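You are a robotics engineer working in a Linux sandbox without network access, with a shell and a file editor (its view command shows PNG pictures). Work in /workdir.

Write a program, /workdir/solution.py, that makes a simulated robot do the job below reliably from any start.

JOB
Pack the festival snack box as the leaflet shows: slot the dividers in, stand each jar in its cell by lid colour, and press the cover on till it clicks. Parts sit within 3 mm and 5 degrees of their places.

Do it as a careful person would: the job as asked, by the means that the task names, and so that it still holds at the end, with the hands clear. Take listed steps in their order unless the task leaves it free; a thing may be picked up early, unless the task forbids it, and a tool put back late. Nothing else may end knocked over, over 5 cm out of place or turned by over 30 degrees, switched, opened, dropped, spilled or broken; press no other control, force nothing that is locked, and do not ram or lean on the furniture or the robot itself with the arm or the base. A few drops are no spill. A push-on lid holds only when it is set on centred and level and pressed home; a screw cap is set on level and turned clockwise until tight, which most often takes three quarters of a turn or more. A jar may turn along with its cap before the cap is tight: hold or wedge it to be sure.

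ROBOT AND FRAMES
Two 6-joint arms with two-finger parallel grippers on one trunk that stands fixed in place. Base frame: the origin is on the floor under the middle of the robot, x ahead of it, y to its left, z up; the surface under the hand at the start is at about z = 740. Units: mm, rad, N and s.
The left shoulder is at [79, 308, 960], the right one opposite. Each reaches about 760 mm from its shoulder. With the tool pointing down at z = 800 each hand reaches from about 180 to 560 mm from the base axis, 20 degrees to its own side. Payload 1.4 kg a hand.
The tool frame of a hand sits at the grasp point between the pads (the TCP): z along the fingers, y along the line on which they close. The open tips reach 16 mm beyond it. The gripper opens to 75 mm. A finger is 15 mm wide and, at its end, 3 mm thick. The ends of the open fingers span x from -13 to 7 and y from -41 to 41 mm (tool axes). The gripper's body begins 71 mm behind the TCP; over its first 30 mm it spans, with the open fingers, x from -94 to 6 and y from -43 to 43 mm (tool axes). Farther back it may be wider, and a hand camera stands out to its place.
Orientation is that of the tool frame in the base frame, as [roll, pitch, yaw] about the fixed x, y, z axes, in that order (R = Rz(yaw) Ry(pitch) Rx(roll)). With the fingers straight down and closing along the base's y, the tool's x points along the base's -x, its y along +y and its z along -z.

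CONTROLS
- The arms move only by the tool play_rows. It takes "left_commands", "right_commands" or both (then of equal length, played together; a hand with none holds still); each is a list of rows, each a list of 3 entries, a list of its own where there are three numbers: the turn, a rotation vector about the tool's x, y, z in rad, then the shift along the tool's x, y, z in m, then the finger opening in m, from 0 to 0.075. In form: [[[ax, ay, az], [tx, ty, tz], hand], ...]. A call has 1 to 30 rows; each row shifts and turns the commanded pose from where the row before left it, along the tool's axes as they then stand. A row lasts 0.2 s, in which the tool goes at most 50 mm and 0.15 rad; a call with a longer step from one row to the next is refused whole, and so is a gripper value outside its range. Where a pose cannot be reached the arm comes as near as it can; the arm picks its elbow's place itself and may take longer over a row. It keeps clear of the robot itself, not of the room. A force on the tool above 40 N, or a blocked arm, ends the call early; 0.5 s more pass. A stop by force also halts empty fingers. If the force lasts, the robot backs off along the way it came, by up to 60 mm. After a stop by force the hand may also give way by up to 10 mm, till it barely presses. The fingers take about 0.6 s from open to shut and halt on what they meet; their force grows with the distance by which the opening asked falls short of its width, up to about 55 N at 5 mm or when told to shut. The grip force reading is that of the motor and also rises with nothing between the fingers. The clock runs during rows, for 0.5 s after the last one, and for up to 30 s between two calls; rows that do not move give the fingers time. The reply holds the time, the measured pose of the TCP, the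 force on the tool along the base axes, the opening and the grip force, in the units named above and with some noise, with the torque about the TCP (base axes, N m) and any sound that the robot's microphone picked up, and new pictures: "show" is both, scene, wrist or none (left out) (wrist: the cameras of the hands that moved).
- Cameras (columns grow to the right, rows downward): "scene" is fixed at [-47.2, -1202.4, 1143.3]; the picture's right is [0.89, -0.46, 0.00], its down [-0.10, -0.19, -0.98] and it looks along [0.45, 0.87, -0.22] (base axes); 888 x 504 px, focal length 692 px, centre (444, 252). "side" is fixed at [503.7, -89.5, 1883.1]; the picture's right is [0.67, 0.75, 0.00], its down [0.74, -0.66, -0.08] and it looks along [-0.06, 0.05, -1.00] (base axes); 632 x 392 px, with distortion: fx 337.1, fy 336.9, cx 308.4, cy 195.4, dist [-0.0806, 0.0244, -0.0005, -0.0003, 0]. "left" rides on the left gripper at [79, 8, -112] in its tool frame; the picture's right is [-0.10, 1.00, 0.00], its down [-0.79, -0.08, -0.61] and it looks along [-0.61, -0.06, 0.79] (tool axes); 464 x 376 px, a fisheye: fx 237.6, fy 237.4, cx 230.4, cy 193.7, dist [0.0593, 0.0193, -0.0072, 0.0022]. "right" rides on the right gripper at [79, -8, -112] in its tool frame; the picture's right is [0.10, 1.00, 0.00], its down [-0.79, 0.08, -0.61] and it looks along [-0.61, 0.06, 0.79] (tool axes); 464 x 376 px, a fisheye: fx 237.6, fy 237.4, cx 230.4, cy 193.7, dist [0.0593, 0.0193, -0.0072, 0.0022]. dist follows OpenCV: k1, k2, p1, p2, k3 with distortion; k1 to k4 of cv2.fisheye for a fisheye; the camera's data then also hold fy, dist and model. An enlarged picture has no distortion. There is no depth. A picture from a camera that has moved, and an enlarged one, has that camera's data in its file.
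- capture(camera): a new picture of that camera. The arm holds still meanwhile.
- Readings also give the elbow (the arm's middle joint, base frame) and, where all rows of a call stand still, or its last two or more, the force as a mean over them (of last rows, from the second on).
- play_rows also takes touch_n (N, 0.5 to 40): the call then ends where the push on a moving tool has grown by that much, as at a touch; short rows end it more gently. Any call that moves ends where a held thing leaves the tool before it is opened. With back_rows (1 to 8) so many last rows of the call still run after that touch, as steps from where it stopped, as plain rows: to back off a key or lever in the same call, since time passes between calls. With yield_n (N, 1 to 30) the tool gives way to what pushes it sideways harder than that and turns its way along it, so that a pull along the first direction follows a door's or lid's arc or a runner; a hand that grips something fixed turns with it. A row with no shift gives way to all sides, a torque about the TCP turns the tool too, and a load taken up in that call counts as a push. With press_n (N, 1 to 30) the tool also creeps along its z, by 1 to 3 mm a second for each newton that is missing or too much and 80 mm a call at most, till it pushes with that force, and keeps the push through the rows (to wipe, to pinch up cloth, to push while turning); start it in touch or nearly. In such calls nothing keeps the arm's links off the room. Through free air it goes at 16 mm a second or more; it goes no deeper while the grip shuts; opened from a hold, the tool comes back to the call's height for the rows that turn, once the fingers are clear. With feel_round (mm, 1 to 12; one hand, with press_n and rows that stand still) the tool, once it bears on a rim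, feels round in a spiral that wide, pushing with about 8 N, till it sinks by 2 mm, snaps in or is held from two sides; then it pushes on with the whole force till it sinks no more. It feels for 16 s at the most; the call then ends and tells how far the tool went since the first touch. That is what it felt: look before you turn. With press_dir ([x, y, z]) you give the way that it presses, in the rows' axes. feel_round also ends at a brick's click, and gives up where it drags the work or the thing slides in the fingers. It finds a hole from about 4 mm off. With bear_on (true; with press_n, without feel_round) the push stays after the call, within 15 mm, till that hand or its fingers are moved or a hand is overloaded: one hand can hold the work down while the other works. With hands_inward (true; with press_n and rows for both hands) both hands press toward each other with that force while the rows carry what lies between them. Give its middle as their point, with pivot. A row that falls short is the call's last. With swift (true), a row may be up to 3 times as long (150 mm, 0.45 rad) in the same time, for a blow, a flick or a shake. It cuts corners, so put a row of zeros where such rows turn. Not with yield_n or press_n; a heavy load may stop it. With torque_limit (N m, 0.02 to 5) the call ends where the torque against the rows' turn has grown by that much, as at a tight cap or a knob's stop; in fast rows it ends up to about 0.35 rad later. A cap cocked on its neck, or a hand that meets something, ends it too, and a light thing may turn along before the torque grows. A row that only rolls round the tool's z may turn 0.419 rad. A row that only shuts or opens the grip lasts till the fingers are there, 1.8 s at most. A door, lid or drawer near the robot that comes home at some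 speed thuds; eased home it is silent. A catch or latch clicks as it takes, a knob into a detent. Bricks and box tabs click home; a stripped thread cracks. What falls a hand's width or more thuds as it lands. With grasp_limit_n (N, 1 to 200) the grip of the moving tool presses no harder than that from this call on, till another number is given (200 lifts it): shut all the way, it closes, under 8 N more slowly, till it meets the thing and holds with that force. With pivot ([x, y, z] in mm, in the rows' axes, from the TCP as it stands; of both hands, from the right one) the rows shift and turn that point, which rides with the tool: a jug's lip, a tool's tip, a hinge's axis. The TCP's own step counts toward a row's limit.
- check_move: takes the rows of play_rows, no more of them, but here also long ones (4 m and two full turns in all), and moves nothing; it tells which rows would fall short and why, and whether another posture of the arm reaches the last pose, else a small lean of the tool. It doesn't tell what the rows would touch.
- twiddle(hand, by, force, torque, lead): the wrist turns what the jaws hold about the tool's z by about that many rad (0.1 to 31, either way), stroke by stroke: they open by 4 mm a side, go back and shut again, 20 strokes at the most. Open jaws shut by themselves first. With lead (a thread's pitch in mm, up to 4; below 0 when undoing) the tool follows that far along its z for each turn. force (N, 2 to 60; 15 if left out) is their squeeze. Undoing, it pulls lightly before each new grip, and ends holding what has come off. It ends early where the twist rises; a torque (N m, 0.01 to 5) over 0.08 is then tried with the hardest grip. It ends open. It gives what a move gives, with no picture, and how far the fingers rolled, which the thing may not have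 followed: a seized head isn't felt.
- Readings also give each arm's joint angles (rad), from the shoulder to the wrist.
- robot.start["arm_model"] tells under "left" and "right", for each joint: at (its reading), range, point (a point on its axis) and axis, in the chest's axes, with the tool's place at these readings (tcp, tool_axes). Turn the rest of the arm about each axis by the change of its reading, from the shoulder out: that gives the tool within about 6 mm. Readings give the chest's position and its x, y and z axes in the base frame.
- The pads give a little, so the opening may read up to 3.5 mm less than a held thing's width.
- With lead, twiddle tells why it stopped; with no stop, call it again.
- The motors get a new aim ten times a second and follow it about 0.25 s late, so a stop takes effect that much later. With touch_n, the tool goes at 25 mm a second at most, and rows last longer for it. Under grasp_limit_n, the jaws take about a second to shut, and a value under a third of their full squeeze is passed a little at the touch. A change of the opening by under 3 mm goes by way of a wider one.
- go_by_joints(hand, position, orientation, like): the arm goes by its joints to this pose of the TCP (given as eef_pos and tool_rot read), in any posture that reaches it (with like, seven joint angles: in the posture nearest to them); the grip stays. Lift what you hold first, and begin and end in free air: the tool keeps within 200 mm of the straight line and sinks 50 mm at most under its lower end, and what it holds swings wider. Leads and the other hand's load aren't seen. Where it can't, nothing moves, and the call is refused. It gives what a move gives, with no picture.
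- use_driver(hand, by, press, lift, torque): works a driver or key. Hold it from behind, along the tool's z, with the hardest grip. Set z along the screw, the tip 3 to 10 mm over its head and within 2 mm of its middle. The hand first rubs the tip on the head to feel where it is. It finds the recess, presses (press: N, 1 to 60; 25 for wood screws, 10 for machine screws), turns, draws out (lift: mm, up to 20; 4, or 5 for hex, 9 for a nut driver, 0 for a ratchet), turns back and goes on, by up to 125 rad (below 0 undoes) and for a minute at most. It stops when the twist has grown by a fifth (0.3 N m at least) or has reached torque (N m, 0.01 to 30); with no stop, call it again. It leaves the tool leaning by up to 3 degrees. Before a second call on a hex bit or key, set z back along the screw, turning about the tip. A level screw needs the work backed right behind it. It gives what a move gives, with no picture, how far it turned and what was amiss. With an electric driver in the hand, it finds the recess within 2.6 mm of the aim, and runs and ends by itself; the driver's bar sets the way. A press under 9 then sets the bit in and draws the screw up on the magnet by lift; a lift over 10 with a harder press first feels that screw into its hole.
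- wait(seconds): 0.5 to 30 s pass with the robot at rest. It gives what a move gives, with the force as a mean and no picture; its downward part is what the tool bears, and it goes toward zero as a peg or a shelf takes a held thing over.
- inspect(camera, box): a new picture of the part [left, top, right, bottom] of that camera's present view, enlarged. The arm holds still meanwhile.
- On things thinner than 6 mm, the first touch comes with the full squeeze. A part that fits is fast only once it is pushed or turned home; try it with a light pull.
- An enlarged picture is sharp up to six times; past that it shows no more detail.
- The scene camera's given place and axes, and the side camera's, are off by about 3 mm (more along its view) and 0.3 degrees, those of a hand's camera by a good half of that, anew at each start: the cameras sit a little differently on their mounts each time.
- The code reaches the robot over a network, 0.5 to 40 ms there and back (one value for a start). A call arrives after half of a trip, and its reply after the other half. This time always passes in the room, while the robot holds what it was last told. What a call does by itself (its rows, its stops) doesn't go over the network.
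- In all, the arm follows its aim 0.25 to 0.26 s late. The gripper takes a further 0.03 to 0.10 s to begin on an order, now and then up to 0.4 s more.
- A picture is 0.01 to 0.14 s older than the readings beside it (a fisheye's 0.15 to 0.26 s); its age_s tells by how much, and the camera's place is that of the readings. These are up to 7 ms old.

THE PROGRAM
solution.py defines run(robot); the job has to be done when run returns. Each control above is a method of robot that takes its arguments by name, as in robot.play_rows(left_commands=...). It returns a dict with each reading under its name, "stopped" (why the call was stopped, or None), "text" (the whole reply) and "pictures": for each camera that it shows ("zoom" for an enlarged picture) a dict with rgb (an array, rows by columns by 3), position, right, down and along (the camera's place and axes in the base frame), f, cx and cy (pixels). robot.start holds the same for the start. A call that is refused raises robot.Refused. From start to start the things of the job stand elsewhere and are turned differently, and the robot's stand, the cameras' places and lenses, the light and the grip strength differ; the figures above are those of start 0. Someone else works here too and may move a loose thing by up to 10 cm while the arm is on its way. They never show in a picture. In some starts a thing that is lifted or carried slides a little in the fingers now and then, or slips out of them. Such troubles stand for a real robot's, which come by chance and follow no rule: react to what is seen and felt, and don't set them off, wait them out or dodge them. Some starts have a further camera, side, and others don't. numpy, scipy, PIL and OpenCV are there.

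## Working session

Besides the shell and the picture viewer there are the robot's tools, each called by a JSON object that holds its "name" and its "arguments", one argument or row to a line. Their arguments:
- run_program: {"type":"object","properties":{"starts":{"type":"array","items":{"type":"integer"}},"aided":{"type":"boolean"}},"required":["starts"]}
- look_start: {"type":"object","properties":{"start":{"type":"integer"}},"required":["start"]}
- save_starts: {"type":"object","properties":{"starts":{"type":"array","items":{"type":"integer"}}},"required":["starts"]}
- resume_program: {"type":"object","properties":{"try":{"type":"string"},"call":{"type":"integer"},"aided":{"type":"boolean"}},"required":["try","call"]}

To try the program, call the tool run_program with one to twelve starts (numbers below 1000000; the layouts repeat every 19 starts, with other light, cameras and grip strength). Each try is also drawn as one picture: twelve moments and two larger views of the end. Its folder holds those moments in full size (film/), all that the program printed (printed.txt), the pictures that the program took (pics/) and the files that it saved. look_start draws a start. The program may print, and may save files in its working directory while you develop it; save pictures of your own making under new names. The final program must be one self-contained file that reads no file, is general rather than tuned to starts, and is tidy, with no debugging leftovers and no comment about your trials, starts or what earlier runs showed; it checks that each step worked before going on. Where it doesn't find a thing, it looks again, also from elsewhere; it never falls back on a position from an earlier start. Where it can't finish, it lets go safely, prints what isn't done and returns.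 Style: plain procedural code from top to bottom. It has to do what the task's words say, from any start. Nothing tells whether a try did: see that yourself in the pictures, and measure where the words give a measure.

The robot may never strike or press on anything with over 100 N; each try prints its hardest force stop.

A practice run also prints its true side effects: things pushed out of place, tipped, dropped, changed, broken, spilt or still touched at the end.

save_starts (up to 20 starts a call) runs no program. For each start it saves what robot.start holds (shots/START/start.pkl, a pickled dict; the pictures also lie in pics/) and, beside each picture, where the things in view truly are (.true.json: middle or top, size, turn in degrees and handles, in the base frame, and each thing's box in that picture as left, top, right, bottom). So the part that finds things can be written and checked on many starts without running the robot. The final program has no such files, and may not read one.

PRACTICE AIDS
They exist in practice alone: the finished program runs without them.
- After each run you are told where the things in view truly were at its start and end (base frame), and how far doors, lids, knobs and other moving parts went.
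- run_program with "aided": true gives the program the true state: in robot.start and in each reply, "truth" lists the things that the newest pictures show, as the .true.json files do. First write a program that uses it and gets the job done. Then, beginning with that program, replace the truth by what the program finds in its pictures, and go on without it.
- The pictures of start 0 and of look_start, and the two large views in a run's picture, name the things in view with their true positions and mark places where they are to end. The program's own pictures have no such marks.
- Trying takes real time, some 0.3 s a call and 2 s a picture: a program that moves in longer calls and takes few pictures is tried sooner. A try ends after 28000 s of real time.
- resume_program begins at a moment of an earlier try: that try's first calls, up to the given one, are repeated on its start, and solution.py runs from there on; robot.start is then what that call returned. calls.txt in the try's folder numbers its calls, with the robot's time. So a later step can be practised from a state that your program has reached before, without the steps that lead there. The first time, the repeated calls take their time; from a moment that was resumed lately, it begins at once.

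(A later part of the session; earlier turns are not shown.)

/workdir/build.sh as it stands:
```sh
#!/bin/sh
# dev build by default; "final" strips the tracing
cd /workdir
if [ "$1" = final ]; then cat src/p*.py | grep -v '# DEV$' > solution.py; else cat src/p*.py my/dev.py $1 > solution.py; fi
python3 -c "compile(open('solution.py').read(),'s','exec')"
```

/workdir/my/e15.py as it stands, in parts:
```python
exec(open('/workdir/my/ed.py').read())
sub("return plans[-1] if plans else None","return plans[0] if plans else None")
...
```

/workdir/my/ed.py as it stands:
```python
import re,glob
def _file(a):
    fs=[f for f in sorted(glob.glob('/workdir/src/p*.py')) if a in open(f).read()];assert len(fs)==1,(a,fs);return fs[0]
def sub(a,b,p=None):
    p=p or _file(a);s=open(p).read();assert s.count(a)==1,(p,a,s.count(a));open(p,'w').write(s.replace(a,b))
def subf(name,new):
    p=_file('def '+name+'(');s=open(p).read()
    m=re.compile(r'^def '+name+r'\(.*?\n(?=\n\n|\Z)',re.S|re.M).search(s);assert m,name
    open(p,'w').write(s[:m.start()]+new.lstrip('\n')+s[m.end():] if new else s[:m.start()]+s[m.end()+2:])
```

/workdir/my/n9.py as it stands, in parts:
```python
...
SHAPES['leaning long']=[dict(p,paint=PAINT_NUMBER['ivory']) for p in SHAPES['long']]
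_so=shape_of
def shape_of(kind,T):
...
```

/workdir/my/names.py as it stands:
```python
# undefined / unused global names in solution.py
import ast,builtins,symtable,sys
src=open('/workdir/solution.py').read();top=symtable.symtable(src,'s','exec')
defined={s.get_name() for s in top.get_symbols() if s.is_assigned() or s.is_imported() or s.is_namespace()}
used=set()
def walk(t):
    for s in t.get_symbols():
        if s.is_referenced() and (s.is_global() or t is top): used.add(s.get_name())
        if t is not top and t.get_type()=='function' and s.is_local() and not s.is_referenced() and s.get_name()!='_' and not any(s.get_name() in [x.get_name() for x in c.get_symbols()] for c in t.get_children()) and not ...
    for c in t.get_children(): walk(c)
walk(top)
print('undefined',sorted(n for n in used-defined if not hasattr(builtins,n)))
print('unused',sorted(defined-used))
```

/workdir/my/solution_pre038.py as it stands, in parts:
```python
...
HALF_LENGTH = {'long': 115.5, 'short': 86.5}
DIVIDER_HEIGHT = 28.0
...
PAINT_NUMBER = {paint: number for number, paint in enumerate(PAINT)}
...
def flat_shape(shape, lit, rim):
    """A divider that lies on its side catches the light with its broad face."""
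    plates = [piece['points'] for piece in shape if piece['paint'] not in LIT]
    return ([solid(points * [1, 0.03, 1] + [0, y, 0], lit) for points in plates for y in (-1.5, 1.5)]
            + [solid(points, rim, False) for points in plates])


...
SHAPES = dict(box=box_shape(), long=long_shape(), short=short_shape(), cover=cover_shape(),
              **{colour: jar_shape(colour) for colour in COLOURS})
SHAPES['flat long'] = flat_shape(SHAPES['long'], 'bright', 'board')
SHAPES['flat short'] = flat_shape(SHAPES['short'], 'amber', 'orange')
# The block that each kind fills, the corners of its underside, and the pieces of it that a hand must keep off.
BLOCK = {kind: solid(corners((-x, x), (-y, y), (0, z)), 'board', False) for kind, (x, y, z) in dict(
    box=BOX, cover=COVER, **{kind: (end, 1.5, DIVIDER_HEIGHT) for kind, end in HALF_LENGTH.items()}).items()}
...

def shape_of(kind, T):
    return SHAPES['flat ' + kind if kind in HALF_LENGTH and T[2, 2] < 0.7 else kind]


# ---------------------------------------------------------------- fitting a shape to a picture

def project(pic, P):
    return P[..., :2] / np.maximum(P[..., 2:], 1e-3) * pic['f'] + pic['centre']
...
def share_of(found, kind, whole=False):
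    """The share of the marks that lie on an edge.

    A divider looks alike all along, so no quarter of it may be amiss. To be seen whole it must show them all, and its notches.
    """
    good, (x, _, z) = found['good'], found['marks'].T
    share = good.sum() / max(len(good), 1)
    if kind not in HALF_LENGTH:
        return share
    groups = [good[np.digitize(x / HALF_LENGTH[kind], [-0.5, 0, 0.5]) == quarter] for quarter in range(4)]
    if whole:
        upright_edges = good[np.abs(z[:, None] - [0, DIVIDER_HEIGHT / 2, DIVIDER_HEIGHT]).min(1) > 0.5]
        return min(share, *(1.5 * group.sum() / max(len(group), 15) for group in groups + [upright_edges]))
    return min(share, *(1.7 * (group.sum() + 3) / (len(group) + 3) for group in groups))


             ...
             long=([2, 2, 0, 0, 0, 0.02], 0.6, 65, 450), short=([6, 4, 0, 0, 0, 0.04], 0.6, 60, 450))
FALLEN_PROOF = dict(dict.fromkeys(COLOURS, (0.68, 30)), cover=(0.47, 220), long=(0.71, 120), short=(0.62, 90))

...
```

```bash
cd /workdir && cp -r src my/src_pre039 && cat > /tmp/e.py <<'E'
exec(open('/workdir/my/ed.py').read())
sub("SHAPES['flat short'] = flat_shape(SHAPES['short'], 'amber', 'orange')\n","SHAPES['flat short'] = flat_shape(SHAPES['short'], 'amber', 'orange')\nSHAPES['leaning long'] = [dict(piece, paint=PAINT_NUMBER['ivory']) for piece in SHAPES['long']]\n")
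subf('shape_of','''
def shape_of(kind, T):
    """Which face of a divider is lit depends on how far it leans."""
    if kind in HALF_LENGTH and T[2, 2] < 0.7:
        return SHAPES['flat ' + kind]
    return SHAPES['leaning long' if kind == 'long' and T[2, 2] < 0.96 else kind]
''')
sub("""        return min(share, *(1.5 * group.sum() / max(len(group), 15) for group in groups + [upright_edges]))
""","""        return min(share, good[z > DIVIDER_HEIGHT - 0.5].sum() / 20,
                   *(1.5 * group.sum() / max(len(group), 15) for group in groups + [upright_edges]))
""")
sub("""    A divider looks alike all along, so no quarter of it may be amiss. To be seen whole it must show them all, and its notches.
""","""    A divider looks alike all along, so no quarter of it may be amiss. To be seen whole it must show them all,
    and its top edge with the notches.
""")
sub("long=(0.71, 120)","long=(0.73, 120)")
E
python /tmp/e.py && ./build.sh final && python my/names.py | head; cat my/dev.py | sed -n 1,200p | cut -c1-220; cat my/x11.py
```

```text
unused local weight_torques centres
unused local weight_torques weights
unused local rings turn
unused local box_shape deep
unused local box_shape side
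unused local box_shape cut
unused local box_shape at
unused local long_shape bevel
unused local long_shape a
unused local long_shape b


# ======== development only: tracing
import os,pickle,time,inspect as _insp,traceback
np.set_printoptions(precision=1,suppress=True,linewidth=250)
_T=dict(n=0,f=None,truth=None,t0=time.time(),reply={},clock=0)
def _tr(*a):
    if _T['f'] is None: _T['f']=open('trace.txt','w')
    print(_T['n'],*a,file=_T['f'],flush=True)
def _v(T): d=untwist(T);return f"{d[:3]}{np.degrees(d[3:])}"
class _Robot:
    def __init__(s,r): s.r=r;s.start=r.start;s.Refused=r.Refused
    def __getattr__(s,k):
        def f(**kw):
            _T['n']+=1
            if k=='play_rows' and _T.get('open_at') is not None:
                rows=[v for x,v in kw.items() if x.endswith('_commands')][0];n=_T.pop('open_at')
                if n>=len(rows): _T['open_at']=n-len(rows)
                else:
                    n=min(n,24);z=[0,0,0];rows[n:]=[[a,t,_T['open_to']/1000] for a,t,g in (rows[n:]+[[z,z,0]]*3)[:3]]+[[z,z,0.0]]*3;_tr('DROPPING in row',n);_T['cut']=1
            try: r=getattr(s.r,k)(**kw)
            except s.Refused as e: _tr('REFUSED',k,e);raise
            if _T.pop('cut',None): r['stopped']='dev drop'
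            _T['reply']=r;_T['clock']=r.get('clock',_T['clock'])
            if r.get('stopped'): _tr('STOP',r['stopped'])
            if r.get('heard'): _tr('HEARD',r['heard'])
            for l in r['text'].splitlines():
                if 'out of reach' in l: _tr('NOTE',l)
            return r
        return f
def _wrap(name,after=None,before=None):
    f=globals()[name]
    def g(*a,**k):
        b=before(*a,**k) if before else None
        r=f(*a,**k)
        if after: after(r,b,*a,**k)
        return r
    globals()[name]=g
def _snap(w): return pickle.dumps({k:v for k,v in w.items() if k!='robot'})
def _after_look(pic,b,w,hand,*a,**k):
    r=_T['reply'];shot={k:v for k,v in r['pictures']['zoom'].items() if k!='rgb'}
    with open('snaps.pkl','ab') as f: pickle.dump(dict(n=_T['n'],w=b,hand=hand,shot=shot,truth=r.get('truth')),f)
    s=' '.join(f"{n.replace(' ','')}{'' if ok else '!'}:{f['share']:.2f}/{f['marks']}"+(f"/z{length(f['z']):.0f}" if length(f['z'])>3 else '') for n,ok,f,d in pic.get('fits',[]) if f['marks']>=10 and (not ok or length(f[
    n=_T.get('name')
    if n in w['kind']:
        T=pose(w,n);k=w['kind'][n];c=apply(place_of(w,n),[0,0,26 if k in COLOURS else 14])
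        s+=f" | at {c} tilt{np.degrees(T[2,:2])}"
        if _T.get('goal') is not None and length((T-_T['goal'])[:2,3])<20: s+=f" off{(place_of(w,n)-_T['place'])[:3,3]}"
        tr=[t for t in r.get('truth') or [] if 'centre' in t]
        if tr:
            t=min(tr,key=lambda t:length(t['centre']-_T['origin']-c))['centre']-_T['origin']
            if length(t-c)<20 and k!='cover': s+=f" E{c-t}"
        if w['parent'][n]: s+=f" pad{apply(inv(w['value'][n]),PAD)}"
    _tr('look',hand[0],s)
_wrap('look',_after_look,lambda w,*a,**k:_snap(w))
def _after_follow(r,b,w,hand,path,*a,**k):
    T=pose(w,hand);goal=_T['leg'];_tr('move',hand[0],len(path),goal[:3,3].round(),'err',(T-goal)[:3,3],np.degrees(rotvec(T[:3,:3]@goal[:3,:3].T)),'F',w['arm'][hand]['force'].round(),'w',w['arm'][hand]['width'])
_wrap('follow',_after_follow)
_wrap('leg',lambda r,b,w,hand,start,goal,*a,**k:_T.update(leg=goal))
def _after_play(r,b,w,hand,aims):
    a=w['arm'][hand]
    with open('plays.pkl','ab') as f: pickle.dump(dict(n=_T['n'],hand=hand,q0=b,aims=np.array(aims),q=a['q'],lead=a['lead'],kind=w['kind'].get(a['holds']),weight=a['weight'],force=a['force'],ok=r,by=[f.function for f in 
_wrap('play',_after_play,lambda w,hand,aims:w['arm'][hand]['q'])
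_wrap('forget',lambda r,b,w,name,*a:_tr('FORGET',name,w['lost_at'][name]))
_wrap('discover_fallen',lambda r,b,w,pics,name:_tr('FALLEN',name,name in w['kind'] and _v(place_of(w,name)),[(round(float(t[1]),2),int(t[2]),(inv(pose(w,'box'))@t[3])[:3,3].round().tolist()) for t in sorted(w.pop('tried'
_wrap('read_leaflet',lambda r,b,w:_tr('LEAFLET',r and ''.join(c[0] for c in r)))
_wrap('settle',lambda r,b,w,hand,goal,pts,within:_T['n']>b[0] and _tr('settle',hand[0],r,_T['n']-b[0],np.array(b[1]),np.array(misfit(pose(w,hand),goal,pts))),lambda w,hand,goal,pts,within:(_T['n'],misfit(pose(w,hand),goa
_wrap('ease_in',lambda r,b,w,hand,goal:_tr('eased',np.array(misfit(pose(w,hand)@w['value'][w['arm'][hand]['holds']],goal@w['value'][w['arm'][hand]['holds']],FEET[w['kind'][w['arm'][hand]['holds']]])),'J3',round(np.degree
_wrap('push',lambda r,b,w,hand,forces,*a,**k:_tr('push',max(forces),'d',(pose(w,hand)-b[1])[:3,3],'F',w['arm'][hand]['force']),lambda w,hand,*a,**k:(w['arm'][hand]['q'],pose(w,hand)))
_wrap('set_gap',lambda r,b,w,hand,gap:_tr('gap',gap,w['arm'][hand]['width'],_T['reply'].get(hand+'_grasp_force'),'moved',(pose(w,hand)-b)[:3,3]),lambda w,hand,gap:pose(w,hand))
_wrap('discover',lambda r,b,w,pic,*a:len(b[0])<len(w['wanted']) and _tr('discover',[(n,pose(w,n)[:2,3].round().tolist()) for n in w['kind'] if n not in b[0]],'rejected',[(n,round(float(f['share']),2),f['count']) for n,ok
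def _after_transfer(r,b,w,plan):
    n=plan['name'];_tr('PUT',n,r,'off',n in w['kind'] and (round(off_by(w,n,plan['put']['place']),1),(place_of(w,n)-plan['put']['place'])[:3,3]))
    _T['fails']=_T.get('fails',0)+(not r and plan['put']['last'])
    if _T['fails']>_T.get('most',7): raise SystemExit('dev abort')
_wrap('transfer',_after_transfer)
_wrap('press',lambda r,b,w,hand,force,**k:_tr('press',force,'d',(pose(w,hand)-b)[:3,3],'F',w['arm'][hand]['force']),lambda w,hand,*a,**k:pose(w,hand))
_wrap('plan_transfer',lambda r,b,w,names,place:(r is None or time.time()-b>4) and _tr('PLAN',names,r and r['cost'],round(time.time()-b,1)),lambda *a:time.time())
_wrap('check_jars',lambda r,b,w:_tr('CHECK',{n:(round(float(off_by(w,n,s['place'])),1) if n in w['kind'] else None,) +(() if n in w['packed'] else ('OUT',)) for n,s in b.items()}),lambda w:dict(w['packed']))
def _before_take(w,plan):
    name,hand,tool=plan['name'],plan['hand'],plan['take']['tool']
    _T['name']=name;_tr('== TAKE',name,hand,tool[:3,3].round(),'cost',round(plan['cost'],1),'lean',plan['take']['lean'],plan['put']['lean'],*([] if plan['put']['last'] else ['STOPOVER',_v(plan['put']['place'])]),'tilt',r
_wrap('take',lambda r,*a:r is True or _tr('TAKE ->',r),_before_take)
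def _before_pack(w,step): kind,place=step['kind'],step['place'];_T['goal']=pose(w,'box')@place;_T['place']=place;_T['w']=w;_tr('==== PACK',kind,place[:2,3],'box',pose(w,'box')[:2,3],round(np.degrees(yaw_of(pose(w,'box'))
_wrap('pack',lambda r,b,w,step:undone(w,[step]) and _tr('PACK FAILED'),_before_pack)
_run=run
def run(robot):
    pickle.dump(robot.start,open('start.pkl','wb'))
    tr=[t['centre'] for t in robot.start.get('truth') or [] if 'long' in str(t.get('name',t))]
    _T['origin']=np.array(min(tr))+[175,0,-14] if tr else np.zeros(3)
    try: _run(_Robot(robot))
    except Exception: _tr('CRASH',traceback.format_exc());print(traceback.format_exc()[-500:])
    finally: _tr('END real',round(time.time()-_T['t0']),'cpu',round(time.process_time()))
def _resume(robot,run,n):
    """the world as it was at the look with call number n (before that look was taken in)"""
    with open(f'/workdir/runs/{run}/snaps.pkl','rb') as f:
        while True:
            s=pickle.load(f)
            if s['n']==n: break
    w=pickle.loads(s['w']);w['robot']=robot;robot.start=pickle.load(open(f'/workdir/runs/{run}/start.pkl','rb'))
    pickle.dump(robot.start,open('start.pkl','wb'));_T['n']=n
    for k,v in new_world(robot).items(): w.setdefault(k,v)
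    return w

def _drop_on_next_travel(w,hand,goal,frac):
    here=pose(w,hand);h=travel_height(w,hand,here,goal);a,b=raised(here,h),raised(goal,h)
    _T['open_at']=len(leg(w,hand,here,a,35))+int(frac*len(leg(w,hand,a,b,42,False)))-1;_T['open_to']=w['arm'][hand]['grip']['width']+7
_wrap('slide',None,lambda w,plan:_tr('== SLIDE',plan['name'],plan['hand'],plan['way']))
# random injected drops near the top of the lift
_pack0,_travel0=pack,travel
_T['most']=14
def pack(w,step):
    i=_T['step']=_T.get('step',-1)+1
    if i>_LAST: raise SystemExit('dev stop')
    if 'plan' not in _T:
        r=np.random.default_rng(int(abs(w['robot'].start['left_eef_pos'][0]*10)+abs(w['robot'].start['right_eef_pos'][1]*1000)))
        _T['plan']={int(r.choice(g)):round(float(r.uniform(0,_FAR)),2) for g in _GROUPS};_tr('DROP PLAN',_T['plan'])
    _T['frac']=_T['plan'].get(i)
    return _pack0(w,step)
def travel(w,hand,goal):
    if w['arm'][hand]['holds'] and _T.get('frac') is not None: _drop_on_next_travel(w,hand,goal,_T.pop('frac'))
    return _travel0(w,hand,goal)
```

```bash
cd /workdir && cp solution.py my/solution_run039.py && grep -c DEV solution.py; md5sum solution.py
```

```text
0
b00ad238d640101b6b5fc15d2d424d47  solution.py
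```

{"name": "run_program", "arguments": {
  "starts": [158,159,160,161,162,163,164,165,166,167,168,169]
}}

```text
start 158: the program ran to its end; ended at 1161 s after 464 calls; force stops 0; side effects: none; picture: runs/039_start158/film.png
truly, at the start (base frame, mm): long divider middle [392.0, 50.0, 766.0], turned -90.0 degrees; long divider middle [430.0, 50.0, 766.0], turned -90.0 degrees; short divider middle [382.0, 330.0, 766.0], turned -90.0 degrees; short divider middle [417.0, 330.0, 766.0], turned -90.0 degrees; short divider middle [452.0, 330.0, 766.0], turned -90.0 degrees; boondi jar middle [484.0, -298.0, 778.0], turned 4.0 degrees; laddu jar middle [667.0, -167.0, 778.0], turned 30.0 degrees; murukku jar middle [422.0, -200.0, 778.0], turned -90.0 degrees; chegodi jar middle [568.0, -265.0, 778.0], turned -108.0 degrees; murukku jar middle [483.0, -140.0, 778.0], turned 93.0 degrees; chegodi jar middle [384.0, -382.0, 778.0], turned -51.0 degrees; chegodi jar middle [602.0, -200.0, 778.0], turned -90.0 degrees; murukku jar middle [458.0, -383.0, 778.0], turned -95.0 degrees; chegodi jar middle [422.0, -125.0, 778.0], turned -90.0 degrees; murukku jar middle [642.0, -337.0, 778.0], turned 167.0 degrees; laddu jar middle [422.0, -275.0, 778.0], turned -90.0 degrees
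truly, at the end (base frame, mm): long divider middle [597.0, 50.0, 770.0], turned -90.0 degrees; long divider middle [539.0, 50.0, 770.0], turned -90.0 degrees; short divider middle [567.0, 108.0, 770.0], turned -180.0 degrees; short divider middle [568.0, 50.0, 770.0], turned -180.0 degrees; short divider middle [568.0, -8.0, 770.0], turned -180.0 degrees; boondi jar middle [509.0, -38.0, 782.0], turned 47.0 degrees; laddu jar middle [509.0, 20.0, 782.0], turned 46.0 degrees; murukku jar middle [568.0, 137.0, 782.0], turned -90.0 degrees; chegodi jar middle [568.0, 22.0, 782.0], turned -77.0 degrees; murukku jar middle [627.0, 22.0, 782.0], turned 94.0 degrees; chegodi jar middle [510.0, 137.0, 782.0], turned -50.0 degrees; chegodi jar middle [625.0, -36.0, 782.0], turned -89.0 degrees; murukku jar middle [509.0, 80.0, 782.0], turned -18.0 degrees; chegodi jar middle [568.0, 80.0, 782.0], turned -89.0 degrees; murukku jar middle [569.0, -38.0, 782.0], turned -132.0 degrees; laddu jar middle [625.0, 80.0, 782.0], turned 1.0 degrees
The box is packed and its cover has clicked.

start 159: the program ran to its end; ended at 1186 s after 476 calls; force stops 0; side effects: none; picture: runs/039_start159/film.png
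truly, at the start (base frame, mm): long divider middle [342.0, 200.0, 766.0], turned -90.0 degrees; long divider middle [380.0, 200.0, 766.0], turned -90.0 degrees; short divider middle [332.0, 480.0, 766.0], turned -90.0 degrees; short divider middle [367.0, 480.0, 766.0], turned -90.0 degrees; short divider middle [402.0, 480.0, 766.0], turned -90.0 degrees; boondi jar middle [462.0, -125.0, 778.0], turned -90.0 degrees; laddu jar middle [552.0, 25.0, 778.0], turned -90.0 degrees; murukku jar middle [372.0, -50.0, 778.0], turned -90.0 degrees; chegodi jar middle [636.0, -132.0, 778.0], turned -28.0 degrees; murukku jar middle [466.0, 42.0, 778.0], turned 10.0 degrees; chegodi jar middle [356.0, -225.0, 778.0], turned 26.0 degrees; chegodi jar middle [578.0, -43.0, 778.0], turned 152.0 degrees; murukku jar middle [444.0, -223.0, 778.0], turned -124.0 degrees; chegodi jar middle [367.0, 12.0, 778.0], turned -9.0 degrees; murukku jar middle [561.0, -152.0, 778.0], turned -100.0 degrees; laddu jar middle [381.0, -136.0, 778.0], turned 88.0 degrees
truly, at the end (base frame, mm): long divider middle [546.0, 200.0, 770.0], turned 90.0 degrees; long divider middle [488.0, 200.0, 770.0], turned -90.0 degrees; short divider middle [516.0, 142.0, 770.0], turned 180.0 degrees; short divider middle [517.0, 200.0, 770.0], turned 180.0 degrees; short divider middle [517.0, 257.0, 770.0], turned 180.0 degrees; boondi jar middle [459.0, 113.0, 782.0], turned -74.0 degrees; laddu jar middle [458.0, 171.0, 782.0], turned -30.0 degrees; murukku jar middle [576.0, 170.0, 782.0], turned -89.0 degrees; chegodi jar middle [461.0, 287.0, 782.0], turned 63.0 degrees; murukku jar middle [516.0, 288.0, 782.0], turned 86.0 degrees; chegodi jar middle [516.0, 228.0, 782.0], turned 116.0 degrees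; chegodi jar middle [517.0, 171.0, 782.0], turned 123.0 degrees; murukku jar middle [459.0, 229.0, 782.0], turned -33.0 degrees; chegodi jar middle [575.0, 112.0, 782.0], turned -8.0 degrees; murukku jar middle [516.0, 112.0, 782.0], turned -99.0 degrees; laddu jar middle [576.0, 229.0, 782.0], turned 89.0 degrees
The box is packed and its cover has clicked.

start 160: the program ran to its end; ended at 1127 s after 454 calls; force stops 0; side effects: none; picture: runs/039_start160/film.png
truly, at the start (base frame, mm): long divider middle [292.0, 50.0, 766.0], turned -90.0 degrees; long divider middle [330.0, 50.0, 766.0], turned -90.0 degrees; short divider middle [282.0, 330.0, 766.0], turned -90.0 degrees; short divider middle [317.0, 330.0, 766.0], turned -90.0 degrees; short divider middle [352.0, 330.0, 766.0], turned -90.0 degrees; boondi jar middle [412.0, -275.0, 778.0], turned -90.0 degrees; laddu jar middle [535.0, -124.0, 778.0], turned 39.0 degrees; murukku jar middle [322.0, -200.0, 778.0], turned -90.0 degrees; chegodi jar middle [515.0, -289.0, 778.0], turned -163.0 degrees; murukku jar middle [412.0, -125.0, 778.0], turned -90.0 degrees; chegodi jar middle [298.0, -369.0, 778.0], turned -105.0 degrees; chegodi jar middle [485.0, -214.0, 778.0], turned -5.0 degrees; murukku jar middle [383.0, -344.0, 778.0], turned -98.0 degrees; chegodi jar middle [322.0, -125.0, 778.0], turned -90.0 degrees; murukku jar middle [534.0, -383.0, 778.0], turned -90.0 degrees; laddu jar middle [276.0, -287.0, 778.0], turned 65.0 degrees
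truly, at the end (base frame, mm): long divider middle [496.0, 51.0, 770.0], turned -90.0 degrees; long divider middle [438.0, 50.0, 770.0], turned -90.0 degrees; short divider middle [467.0, -8.0, 770.0], turned -180.0 degrees; short divider middle [467.0, 50.0, 770.0], turned -180.0 degrees; short divider middle [467.0, 108.0, 770.0], turned 180.0 degrees; boondi jar middle [410.0, -36.0, 782.0], turned -45.0 degrees; laddu jar middle [525.0, 79.0, 782.0], turned 69.0 degrees; murukku jar middle [467.0, 137.0, 782.0], turned -91.0 degrees; chegodi jar middle [468.0, 80.0, 782.0], turned -118.0 degrees; murukku jar middle [525.0, 22.0, 782.0], turned -90.0 degrees; chegodi jar middle [467.0, 21.0, 782.0], turned -46.0 degrees; chegodi jar middle [410.0, 137.0, 782.0], turned 25.0 degrees; murukku jar middle [468.0, -37.0, 782.0], turned 22.0 degrees; chegodi jar middle [526.0, -37.0, 782.0], turned -76.0 degrees; murukku jar middle [409.0, 80.0, 782.0], turned -45.0 degrees; laddu jar middle [410.0, 21.0, 782.0], turned 34.0 degrees
The box is packed and its cover has clicked.

start 161: the program ran to its end; ended at 959 s after 384 calls; force stops 0; side effects: none; picture: runs/039_start161/film.png
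truly, at the start (base frame, mm): long divider middle [292.0, 50.0, 766.0], turned -90.0 degrees; long divider middle [330.0, 50.0, 766.0], turned -90.0 degrees; short divider middle [282.0, 330.0, 766.0], turned -90.0 degrees; short divider middle [317.0, 330.0, 766.0], turned -90.0 degrees; short divider middle [352.0, 330.0, 766.0], turned -90.0 degrees; boondi jar middle [412.0, -275.0, 778.0], turned -90.0 degrees; laddu jar middle [502.0, -125.0, 778.0], turned -90.0 degrees; murukku jar middle [303.0, -204.0, 778.0], turned -3.0 degrees; chegodi jar middle [557.0, -288.0, 778.0], turned 66.0 degrees; murukku jar middle [397.0, -121.0, 778.0], turned 101.0 degrees; chegodi jar middle [346.0, -324.0, 778.0], turned -14.0 degrees; chegodi jar middle [551.0, -209.0, 778.0], turned -145.0 degrees; murukku jar middle [412.0, -350.0, 778.0], turned -90.0 degrees; chegodi jar middle [322.0, -125.0, 778.0], turned -90.0 degrees; murukku jar middle [477.0, -358.0, 778.0], turned -68.0 degrees; laddu jar middle [264.0, -284.0, 778.0], turned 84.0 degrees
truly, at the end (base frame, mm): long divider middle [496.0, 50.0, 770.0], turned -90.0 degrees; long divider middle [438.0, 50.0, 770.0], turned -90.0 degrees; short divider middle [467.0, -8.0, 770.0], turned 180.0 degrees; short divider middle [467.0, 50.0, 770.0], turned -180.0 degrees; short divider middle [467.0, 107.0, 770.0], turned 180.0 degrees; boondi jar middle [410.0, -37.0, 782.0], turned -44.0 degrees; laddu jar middle [525.0, 79.0, 782.0], turned -103.0 degrees; murukku jar middle [468.0, 137.0, 782.0], turned -1.0 degrees; chegodi jar middle [467.0, 80.0, 782.0], turned 112.0 degrees; murukku jar middle [526.0, 21.0, 782.0], turned 102.0 degrees; chegodi jar middle [409.0, 138.0, 782.0], turned 77.0 degrees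; chegodi jar middle [468.0, 21.0, 782.0], turned -114.0 degrees; murukku jar middle [468.0, -37.0, 782.0], turned 47.0 degrees; chegodi jar middle [525.0, -38.0, 782.0], turned -74.0 degrees; murukku jar middle [409.0, 80.0, 782.0], turned -37.0 degrees; laddu jar middle [410.0, 20.0, 782.0], turned 55.0 degrees
The box is packed and its cover has clicked.

start 162: the program ran to its end; ended at 1044 s after 420 calls; force stops 0; side effects: none; picture: runs/039_start162/film.png
truly, at the start (base frame, mm): long divider middle [292.0, 150.0, 766.0], turned -90.0 degrees; long divider middle [330.0, 150.0, 766.0], turned -90.0 degrees; short divider middle [282.0, 430.0, 766.0], turned -90.0 degrees; short divider middle [317.0, 430.0, 766.0], turned -90.0 degrees; short divider middle [352.0, 430.0, 766.0], turned -90.0 degrees; boondi jar middle [412.0, -175.0, 778.0], turned -90.0 degrees; laddu jar middle [590.0, -41.0, 778.0], turned 54.0 degrees; murukku jar middle [322.0, -100.0, 778.0], turned -90.0 degrees; chegodi jar middle [587.0, -154.0, 778.0], turned -117.0 degrees; murukku jar middle [412.0, -25.0, 778.0], turned -90.0 degrees; chegodi jar middle [334.0, -287.0, 778.0], turned -34.0 degrees; chegodi jar middle [497.0, -59.0, 778.0], turned 174.0 degrees; murukku jar middle [412.0, -250.0, 778.0], turned -90.0 degrees; chegodi jar middle [348.0, -14.0, 778.0], turned -171.0 degrees; murukku jar middle [490.0, -226.0, 778.0], turned -17.0 degrees; laddu jar middle [347.0, -183.0, 778.0], turned -167.0 degrees
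truly, at the end (base frame, mm): long divider middle [496.0, 150.0, 770.0], turned -90.0 degrees; long divider middle [438.0, 150.0, 770.0], turned -90.0 degrees; short divider middle [467.0, 92.0, 770.0], turned 180.0 degrees; short divider middle [467.0, 150.0, 770.0], turned -180.0 degrees; short divider middle [467.0, 208.0, 770.0], turned -180.0 degrees; boondi jar middle [408.0, 64.0, 782.0], turned -60.0 degrees; laddu jar middle [408.0, 120.0, 782.0], turned 54.0 degrees; murukku jar middle [468.0, 238.0, 782.0], turned 14.0 degrees; chegodi jar middle [467.0, 122.0, 782.0], turned -87.0 degrees; murukku jar middle [525.0, 121.0, 782.0], turned -90.0 degrees; chegodi jar middle [409.0, 237.0, 782.0], turned 70.0 degrees; chegodi jar middle [468.0, 179.0, 782.0], turned 174.0 degrees; murukku jar middle [409.0, 179.0, 782.0], turned -15.0 degrees; chegodi jar middle [526.0, 62.0, 782.0], turned -172.0 degrees; murukku jar middle [467.0, 62.0, 782.0], turned 42.0 degrees; laddu jar middle [526.0, 179.0, 782.0], turned -152.0 degrees
The box is packed and its cover has clicked.

start 163: the program ran to its end; ended at 1007 s after 400 calls; force stops 0; side effects: none; picture: runs/039_start163/film.png
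truly, at the start (base frame, mm): long divider middle [342.0, 50.0, 766.0], turned -90.0 degrees; long divider middle [380.0, 50.0, 766.0], turned -90.0 degrees; short divider middle [332.0, 330.0, 766.0], turned -90.0 degrees; short divider middle [367.0, 330.0, 766.0], turned -90.0 degrees; short divider middle [402.0, 330.0, 766.0], turned -90.0 degrees; boondi jar middle [462.0, -275.0, 778.0], turned -90.0 degrees; laddu jar middle [540.0, -115.0, 778.0], turned 117.0 degrees; murukku jar middle [372.0, -200.0, 778.0], turned -90.0 degrees; chegodi jar middle [623.0, -253.0, 778.0], turned 36.0 degrees; murukku jar middle [462.0, -125.0, 778.0], turned -90.0 degrees; chegodi jar middle [372.0, -350.0, 778.0], turned -90.0 degrees; chegodi jar middle [650.0, -162.0, 778.0], turned 39.0 degrees; murukku jar middle [452.0, -366.0, 778.0], turned 57.0 degrees; chegodi jar middle [372.0, -125.0, 778.0], turned -90.0 degrees; murukku jar middle [618.0, -376.0, 778.0], turned 13.0 degrees; laddu jar middle [380.0, -266.0, 778.0], turned -2.0 degrees
truly, at the end (base frame, mm): long divider middle [546.0, 50.0, 770.0], turned -90.0 degrees; long divider middle [488.0, 50.0, 770.0], turned -90.0 degrees; short divider middle [517.0, 50.0, 770.0], turned -180.0 degrees; short divider middle [517.0, 109.0, 770.0], turned -180.0 degrees; short divider middle [517.0, -8.0, 770.0], turned -180.0 degrees; boondi jar middle [459.0, -36.0, 782.0], turned -133.0 degrees; laddu jar middle [575.0, 79.0, 782.0], turned 178.0 degrees; murukku jar middle [517.0, 137.0, 782.0], turned -89.0 degrees; chegodi jar middle [576.0, -37.0, 782.0], turned 82.0 degrees; murukku jar middle [575.0, 23.0, 782.0], turned -89.0 degrees; chegodi jar middle [519.0, 21.0, 782.0], turned -29.0 degrees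; chegodi jar middle [460.0, 137.0, 782.0], turned 70.0 degrees; murukku jar middle [518.0, -37.0, 782.0], turned 134.0 degrees; chegodi jar middle [517.0, 80.0, 782.0], turned -88.0 degrees; murukku jar middle [459.0, 80.0, 782.0], turned 60.0 degrees; laddu jar middle [459.0, 21.0, 782.0], turned 30.0 degrees
The box is packed and its cover has clicked.

start 164: the program ran to its end; ended at 1028 s after 408 calls; force stops 0; side effects: none; picture: runs/039_start164/film.png
truly, at the start (base frame, mm): long divider middle [342.0, 50.0, 766.0], turned -90.0 degrees; long divider middle [380.0, 50.0, 766.0], turned -90.0 degrees; short divider middle [332.0, 330.0, 766.0], turned -90.0 degrees; short divider middle [367.0, 330.0, 766.0], turned -90.0 degrees; short divider middle [402.0, 330.0, 766.0], turned -90.0 degrees; boondi jar middle [462.0, -275.0, 778.0], turned -90.0 degrees; laddu jar middle [631.0, -121.0, 778.0], turned -120.0 degrees; murukku jar middle [382.0, -191.0, 778.0], turned 62.0 degrees; chegodi jar middle [624.0, -291.0, 778.0], turned 38.0 degrees; murukku jar middle [462.0, -125.0, 778.0], turned -90.0 degrees; chegodi jar middle [327.0, -353.0, 778.0], turned 101.0 degrees; chegodi jar middle [594.0, -192.0, 778.0], turned 22.0 degrees; murukku jar middle [473.0, -339.0, 778.0], turned 82.0 degrees; chegodi jar middle [372.0, -125.0, 778.0], turned -90.0 degrees; murukku jar middle [598.0, -370.0, 778.0], turned 159.0 degrees; laddu jar middle [404.0, -300.0, 778.0], turned -96.0 degrees
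truly, at the end (base frame, mm): long divider middle [546.0, 50.0, 770.0], turned -90.0 degrees; long divider middle [488.0, 50.0, 770.0], turned -90.0 degrees; short divider middle [517.0, -8.0, 770.0], turned -180.0 degrees; short divider middle [517.0, 50.0, 770.0], turned 180.0 degrees; short divider middle [517.0, 108.0, 770.0], turned -180.0 degrees; boondi jar middle [461.0, -37.0, 782.0], turned 15.0 degrees; laddu jar middle [576.0, 79.0, 782.0], turned -135.0 degrees; murukku jar middle [518.0, 137.0, 782.0], turned 63.0 degrees; chegodi jar middle [575.0, -38.0, 782.0], turned 84.0 degrees; murukku jar middle [576.0, 21.0, 782.0], turned -90.0 degrees; chegodi jar middle [460.0, 137.0, 782.0], turned -153.0 degrees; chegodi jar middle [517.0, 20.0, 782.0], turned 53.0 degrees; murukku jar middle [518.0, -37.0, 782.0], turned 142.0 degrees; chegodi jar middle [517.0, 80.0, 782.0], turned -75.0 degrees; murukku jar middle [458.0, 79.0, 782.0], turned -171.0 degrees; laddu jar middle [458.0, 21.0, 782.0], turned -66.0 degrees
The box is packed and its cover has clicked.

start 165: the program ran to its end; ended at 1160 s after 457 calls; force stops 0; side effects: none; picture: runs/039_start165/film.png
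truly, at the start (base frame, mm): long divider middle [292.0, 50.0, 766.0], turned -90.0 degrees; long divider middle [330.0, 50.0, 766.0], turned -90.0 degrees; short divider middle [282.0, 330.0, 766.0], turned -90.0 degrees; short divider middle [317.0, 330.0, 766.0], turned -90.0 degrees; short divider middle [352.0, 330.0, 766.0], turned -90.0 degrees; boondi jar middle [412.0, -275.0, 778.0], turned -90.0 degrees; laddu jar middle [570.0, -134.0, 778.0], turned -28.0 degrees; murukku jar middle [322.0, -200.0, 778.0], turned -90.0 degrees; chegodi jar middle [557.0, -294.0, 778.0], turned 21.0 degrees; murukku jar middle [451.0, -118.0, 778.0], turned -177.0 degrees; chegodi jar middle [271.0, -382.0, 778.0], turned -16.0 degrees; chegodi jar middle [570.0, -214.0, 778.0], turned 70.0 degrees; murukku jar middle [421.0, -353.0, 778.0], turned 80.0 degrees; chegodi jar middle [322.0, -125.0, 778.0], turned -90.0 degrees; murukku jar middle [485.0, -347.0, 778.0], turned -10.0 degrees; laddu jar middle [342.0, -302.0, 778.0], turned 53.0 degrees
truly, at the end (base frame, mm): long divider middle [496.0, 51.0, 770.0], turned -90.0 degrees; long divider middle [438.0, 51.0, 770.0], turned -90.0 degrees; short divider middle [467.0, -7.0, 770.0], turned -180.0 degrees; short divider middle [467.0, 51.0, 770.0], turned 180.0 degrees; short divider middle [467.0, 109.0, 770.0], turned 180.0 degrees; boondi jar middle [409.0, -37.0, 782.0], turned -45.0 degrees; laddu jar middle [526.0, 79.0, 782.0], turned -13.0 degrees; murukku jar middle [467.0, 138.0, 782.0], turned -90.0 degrees; chegodi jar middle [408.0, 138.0, 782.0], turned 66.0 degrees; murukku jar middle [525.0, 22.0, 782.0], turned -162.0 degrees; chegodi jar middle [468.0, 22.0, 782.0], turned 59.0 degrees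; chegodi jar middle [467.0, 80.0, 782.0], turned 114.0 degrees; murukku jar middle [409.0, 79.0, 782.0], turned 125.0 degrees; chegodi jar middle [525.0, -37.0, 782.0], turned -75.0 degrees; murukku jar middle [467.0, -36.0, 782.0], turned 110.0 degrees; laddu jar middle [409.0, 21.0, 782.0], turned 22.0 degrees
The box is packed and its cover has clicked.

start 166: the program ran to its end; ended at 1042 s after 415 calls; force stops 0; side effects: none; picture: runs/039_start166/film.png
truly, at the start (base frame, mm): long divider middle [292.0, 50.0, 766.0], turned -90.0 degrees; long divider middle [330.0, 50.0, 766.0], turned -90.0 degrees; short divider middle [282.0, 330.0, 766.0], turned -90.0 degrees; short divider middle [317.0, 330.0, 766.0], turned -90.0 degrees; short divider middle [352.0, 330.0, 766.0], turned -90.0 degrees; boondi jar middle [430.0, -260.0, 778.0], turned -101.0 degrees; laddu jar middle [542.0, -136.0, 778.0], turned -15.0 degrees; murukku jar middle [322.0, -200.0, 778.0], turned -90.0 degrees; chegodi jar middle [502.0, -275.0, 778.0], turned -90.0 degrees; murukku jar middle [412.0, -125.0, 778.0], turned -90.0 degrees; chegodi jar middle [333.0, -385.0, 778.0], turned 143.0 degrees; chegodi jar middle [593.0, -241.0, 778.0], turned -143.0 degrees; murukku jar middle [432.0, -371.0, 778.0], turned 135.0 degrees; chegodi jar middle [322.0, -125.0, 778.0], turned -90.0 degrees; murukku jar middle [579.0, -323.0, 778.0], turned -14.0 degrees; laddu jar middle [288.0, -300.0, 778.0], turned 124.0 degrees
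truly, at the end (base frame, mm): long divider middle [496.0, 50.0, 770.0], turned -90.0 degrees; long divider middle [438.0, 50.0, 770.0], turned -90.0 degrees; short divider middle [467.0, -8.0, 770.0], turned 180.0 degrees; short divider middle [467.0, 50.0, 770.0], turned 180.0 degrees; short divider middle [467.0, 108.0, 770.0], turned 180.0 degrees; boondi jar middle [410.0, -36.0, 782.0], turned -56.0 degrees; laddu jar middle [525.0, 79.0, 782.0], turned 15.0 degrees; murukku jar middle [409.0, 78.0, 782.0], turned -14.0 degrees; chegodi jar middle [409.0, 138.0, 782.0], turned -46.0 degrees; murukku jar middle [467.0, 137.0, 782.0], turned -105.0 degrees; chegodi jar middle [467.0, 21.0, 782.0], turned -157.0 degrees; chegodi jar middle [467.0, 80.0, 782.0], turned -113.0 degrees; murukku jar middle [467.0, -37.0, 782.0], turned -90.0 degrees; chegodi jar middle [525.0, -37.0, 782.0], turned -75.0 degrees; murukku jar middle [525.0, 22.0, 782.0], turned 16.0 degrees; laddu jar middle [410.0, 22.0, 782.0], turned 93.0 degrees
The box is packed and its cover has clicked.

start 167: the program ran to its end; ended at 1025 s after 408 calls; force stops 0; side effects: none; picture: runs/039_start167/film.png
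truly, at the start (base frame, mm): long divider middle [392.0, 50.0, 766.0], turned -90.0 degrees; long divider middle [430.0, 50.0, 766.0], turned -90.0 degrees; short divider middle [382.0, 330.0, 766.0], turned -90.0 degrees; short divider middle [417.0, 330.0, 766.0], turned -90.0 degrees; short divider middle [452.0, 330.0, 766.0], turned -90.0 degrees; boondi jar middle [539.0, -284.0, 778.0], turned 111.0 degrees; laddu jar middle [602.0, -125.0, 778.0], turned -90.0 degrees; murukku jar middle [422.0, -200.0, 778.0], turned -90.0 degrees; chegodi jar middle [672.0, -256.0, 778.0], turned 149.0 degrees; murukku jar middle [512.0, -125.0, 778.0], turned -90.0 degrees; chegodi jar middle [390.0, -341.0, 778.0], turned -122.0 degrees; chegodi jar middle [685.0, -157.0, 778.0], turned -4.0 degrees; murukku jar middle [512.0, -350.0, 778.0], turned -90.0 degrees; chegodi jar middle [422.0, -125.0, 778.0], turned -90.0 degrees; murukku jar middle [643.0, -352.0, 778.0], turned 27.0 degrees; laddu jar middle [405.0, -270.0, 778.0], turned 103.0 degrees
truly, at the end (base frame, mm): long divider middle [597.0, 50.0, 770.0], turned -90.0 degrees; long divider middle [539.0, 50.0, 770.0], turned -90.0 degrees; short divider middle [568.0, 108.0, 770.0], turned 180.0 degrees; short divider middle [568.0, 50.0, 770.0], turned 180.0 degrees; short divider middle [568.0, -8.0, 770.0], turned 0.0 degrees; boondi jar middle [509.0, -37.0, 782.0], turned 141.0 degrees; laddu jar middle [510.0, 21.0, 782.0], turned -75.0 degrees; murukku jar middle [569.0, 137.0, 782.0], turned -75.0 degrees; chegodi jar middle [625.0, -37.0, 782.0], turned -166.0 degrees; murukku jar middle [568.0, -38.0, 782.0], turned -60.0 degrees; chegodi jar middle [567.0, 21.0, 782.0], turned -137.0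 degrees; chegodi jar middle [509.0, 137.0, 782.0], turned 26.0 degrees; murukku jar middle [510.0, 78.0, 782.0], turned -30.0 degrees; chegodi jar middle [567.0, 79.0, 782.0], turned -90.0 degrees; murukku jar middle [625.0, 19.0, 782.0], turned 26.0 degrees; laddu jar middle [627.0, 79.0, 782.0], turned -168.0 degrees
The box is packed and its cover has clicked.

start 168: the program ran to its end; ended at 1174 s after 471 calls; force stops 0; side effects: none; picture: runs/039_start168/film.png
truly, at the start (base frame, mm): long divider middle [392.0, 100.0, 766.0], turned -90.0 degrees; long divider middle [430.0, 100.0, 766.0], turned -90.0 degrees; short divider middle [382.0, 380.0, 766.0], turned -90.0 degrees; short divider middle [417.0, 380.0, 766.0], turned -90.0 degrees; short divider middle [452.0, 380.0, 766.0], turned -90.0 degrees; boondi jar middle [512.0, -225.0, 778.0], turned -90.0 degrees; laddu jar middle [657.0, -65.0, 778.0], turned 85.0 degrees; murukku jar middle [422.0, -150.0, 778.0], turned -90.0 degrees; chegodi jar middle [682.0, -209.0, 778.0], turned 55.0 degrees; murukku jar middle [512.0, -75.0, 778.0], turned -90.0 degrees; chegodi jar middle [392.0, -330.0, 778.0], turned 166.0 degrees; chegodi jar middle [602.0, -150.0, 778.0], turned -90.0 degrees; murukku jar middle [505.0, -288.0, 778.0], turned -105.0 degrees; chegodi jar middle [422.0, -75.0, 778.0], turned -90.0 degrees; murukku jar middle [640.0, -297.0, 778.0], turned 74.0 degrees; laddu jar middle [437.0, -247.0, 778.0], turned -13.0 degrees
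truly, at the end (base frame, mm): long divider middle [597.0, 100.0, 770.0], turned -90.0 degrees; long divider middle [539.0, 100.0, 770.0], turned -90.0 degrees; short divider middle [568.0, 42.0, 770.0], turned 180.0 degrees; short divider middle [568.0, 100.0, 770.0], turned 180.0 degrees; short divider middle [568.0, 158.0, 770.0], turned 180.0 degrees; boondi jar middle [510.0, 14.0, 782.0], turned -61.0 degrees; laddu jar middle [511.0, 71.0, 782.0], turned 98.0 degrees; murukku jar middle [569.0, 188.0, 782.0], turned -106.0 degrees; chegodi jar middle [625.0, 13.0, 782.0], turned 99.0 degrees; murukku jar middle [626.0, 72.0, 782.0], turned -91.0 degrees; chegodi jar middle [510.0, 187.0, 782.0], turned 150.0 degrees; chegodi jar middle [568.0, 71.0, 782.0], turned -46.0 degrees; murukku jar middle [511.0, 128.0, 782.0], turned -107.0 degrees; chegodi jar middle [568.0, 128.0, 782.0], turned -91.0 degrees; murukku jar middle [568.0, 13.0, 782.0], turned 118.0 degrees; laddu jar middle [626.0, 128.0, 782.0], turned 75.0 degrees
The box is packed and its cover has clicked.

start 169: the program ran to its end; ended at 908 s after 372 calls; force stops 0; side effects: none; picture: runs/039_start169/film.png
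truly, at the start (base frame, mm): long divider middle [342.0, 50.0, 766.0], turned -90.0 degrees; long divider middle [380.0, 50.0, 766.0], turned -90.0 degrees; short divider middle [332.0, 330.0, 766.0], turned -90.0 degrees; short divider middle [367.0, 330.0, 766.0], turned -90.0 degrees; short divider middle [402.0, 330.0, 766.0], turned -90.0 degrees; boondi jar middle [426.0, -261.0, 778.0], turned -89.0 degrees; laddu jar middle [526.0, -123.0, 778.0], turned -118.0 degrees; murukku jar middle [383.0, -201.0, 778.0], turned 95.0 degrees; chegodi jar middle [580.0, -280.0, 778.0], turned -18.0 degrees; murukku jar middle [461.0, -139.0, 778.0], turned 175.0 degrees; chegodi jar middle [372.0, -350.0, 778.0], turned -90.0 degrees; chegodi jar middle [630.0, -175.0, 778.0], turned 49.0 degrees; murukku jar middle [492.0, -338.0, 778.0], turned -73.0 degrees; chegodi jar middle [372.0, -125.0, 778.0], turned -90.0 degrees; murukku jar middle [615.0, -349.0, 778.0], turned -105.0 degrees; laddu jar middle [338.0, -273.0, 778.0], turned -131.0 degrees
truly, at the end (base frame, mm): long divider middle [546.0, 50.0, 770.0], turned -90.0 degrees; long divider middle [488.0, 50.0, 770.0], turned -90.0 degrees; short divider middle [517.0, 50.0, 770.0], turned 180.0 degrees; short divider middle [517.0, 108.0, 770.0], turned 180.0 degrees; short divider middle [516.0, -8.0, 770.0], turned 0.0 degrees; boondi jar middle [459.0, -37.0, 782.0], turned 32.0 degrees; laddu jar middle [575.0, 78.0, 782.0], turned -118.0 degrees; murukku jar middle [517.0, 137.0, 782.0], turned 95.0 degrees; chegodi jar middle [517.0, 21.0, 782.0], turned 28.0 degrees; murukku jar middle [575.0, 21.0, 782.0], turned 176.0 degrees; chegodi jar middle [458.0, 138.0, 782.0], turned 15.0 degrees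; chegodi jar middle [576.0, -37.0, 782.0], turned 79.0 degrees; murukku jar middle [517.0, -37.0, 782.0], turned -13.0 degrees; chegodi jar middle [517.0, 80.0, 782.0], turned -74.0 degrees; murukku jar middle [459.0, 80.0, 782.0], turned -74.0 degrees; laddu jar middle [459.0, 22.0, 782.0], turned -101.0 degrees
The box is packed and its cover has clicked.
```

```bash
cd /workdir && ls runs/039_start158 runs/039_start158/film && head -c 600 runs/039_start158/calls.txt && tail -5 runs/039_start158/calls.txt | cut -c1-300; cat runs/039_start158/printed.txt; python - <<'E'
from PIL import Image
print(Image.open('/workdir/runs/039_start158/film.png').size)
E
```

```text
runs/039_start158:
calls.txt
film
film.png
pics
printed.txt
solution.py

runs/039_start158/film:
00_0s.png
01_45s.png
02_87s.png
03_118s.png
04_183s.png
05_265s.png
06_377s.png
07_529s.png
08_738s.png
09_872s.png
10_1024s.png
11_1161s.png
1 3.8 s play_rows
2 6.5 s play_rows
3 6.5 s inspect
4 9.8 s play_rows
5 9.8 s inspect
6 14.3 s play_rows
7 14.3 s inspect
8 20.7 s play_rows
9 20.7 s inspect
10 27.3 s play_rows
11 28.2 s play_rows
12 34.0 s play_rows
13 34.0 s inspect
14 38.4 s play_rows
15 38.4 s inspect
16 45.1 s play_rows
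17 45.1 s inspect
18 50.9 s play_rows
19 50.9 s inspect
20 54.7 s play_rows
21 54.7 s inspect
22 61.0 s play_rows
23 61.0 s inspect
24 66.9 s play_rows
25 66.9 s inspect
26 72.8 s play_rows
27 72.8 s inspect
28 81.5 s play_rows
29 86.7 s play_rows
30 86.7 s inspect
31 93.7 s play_rows
32 93.7 s inspect
33460 1148.7 s play_rows
461 1148.7 s inspect
462 1149.2 s inspect
463 1155.6 s play_rows
464 1161.2 s play_rows
The box is packed and its cover has clicked.
(1280, 1000)
```

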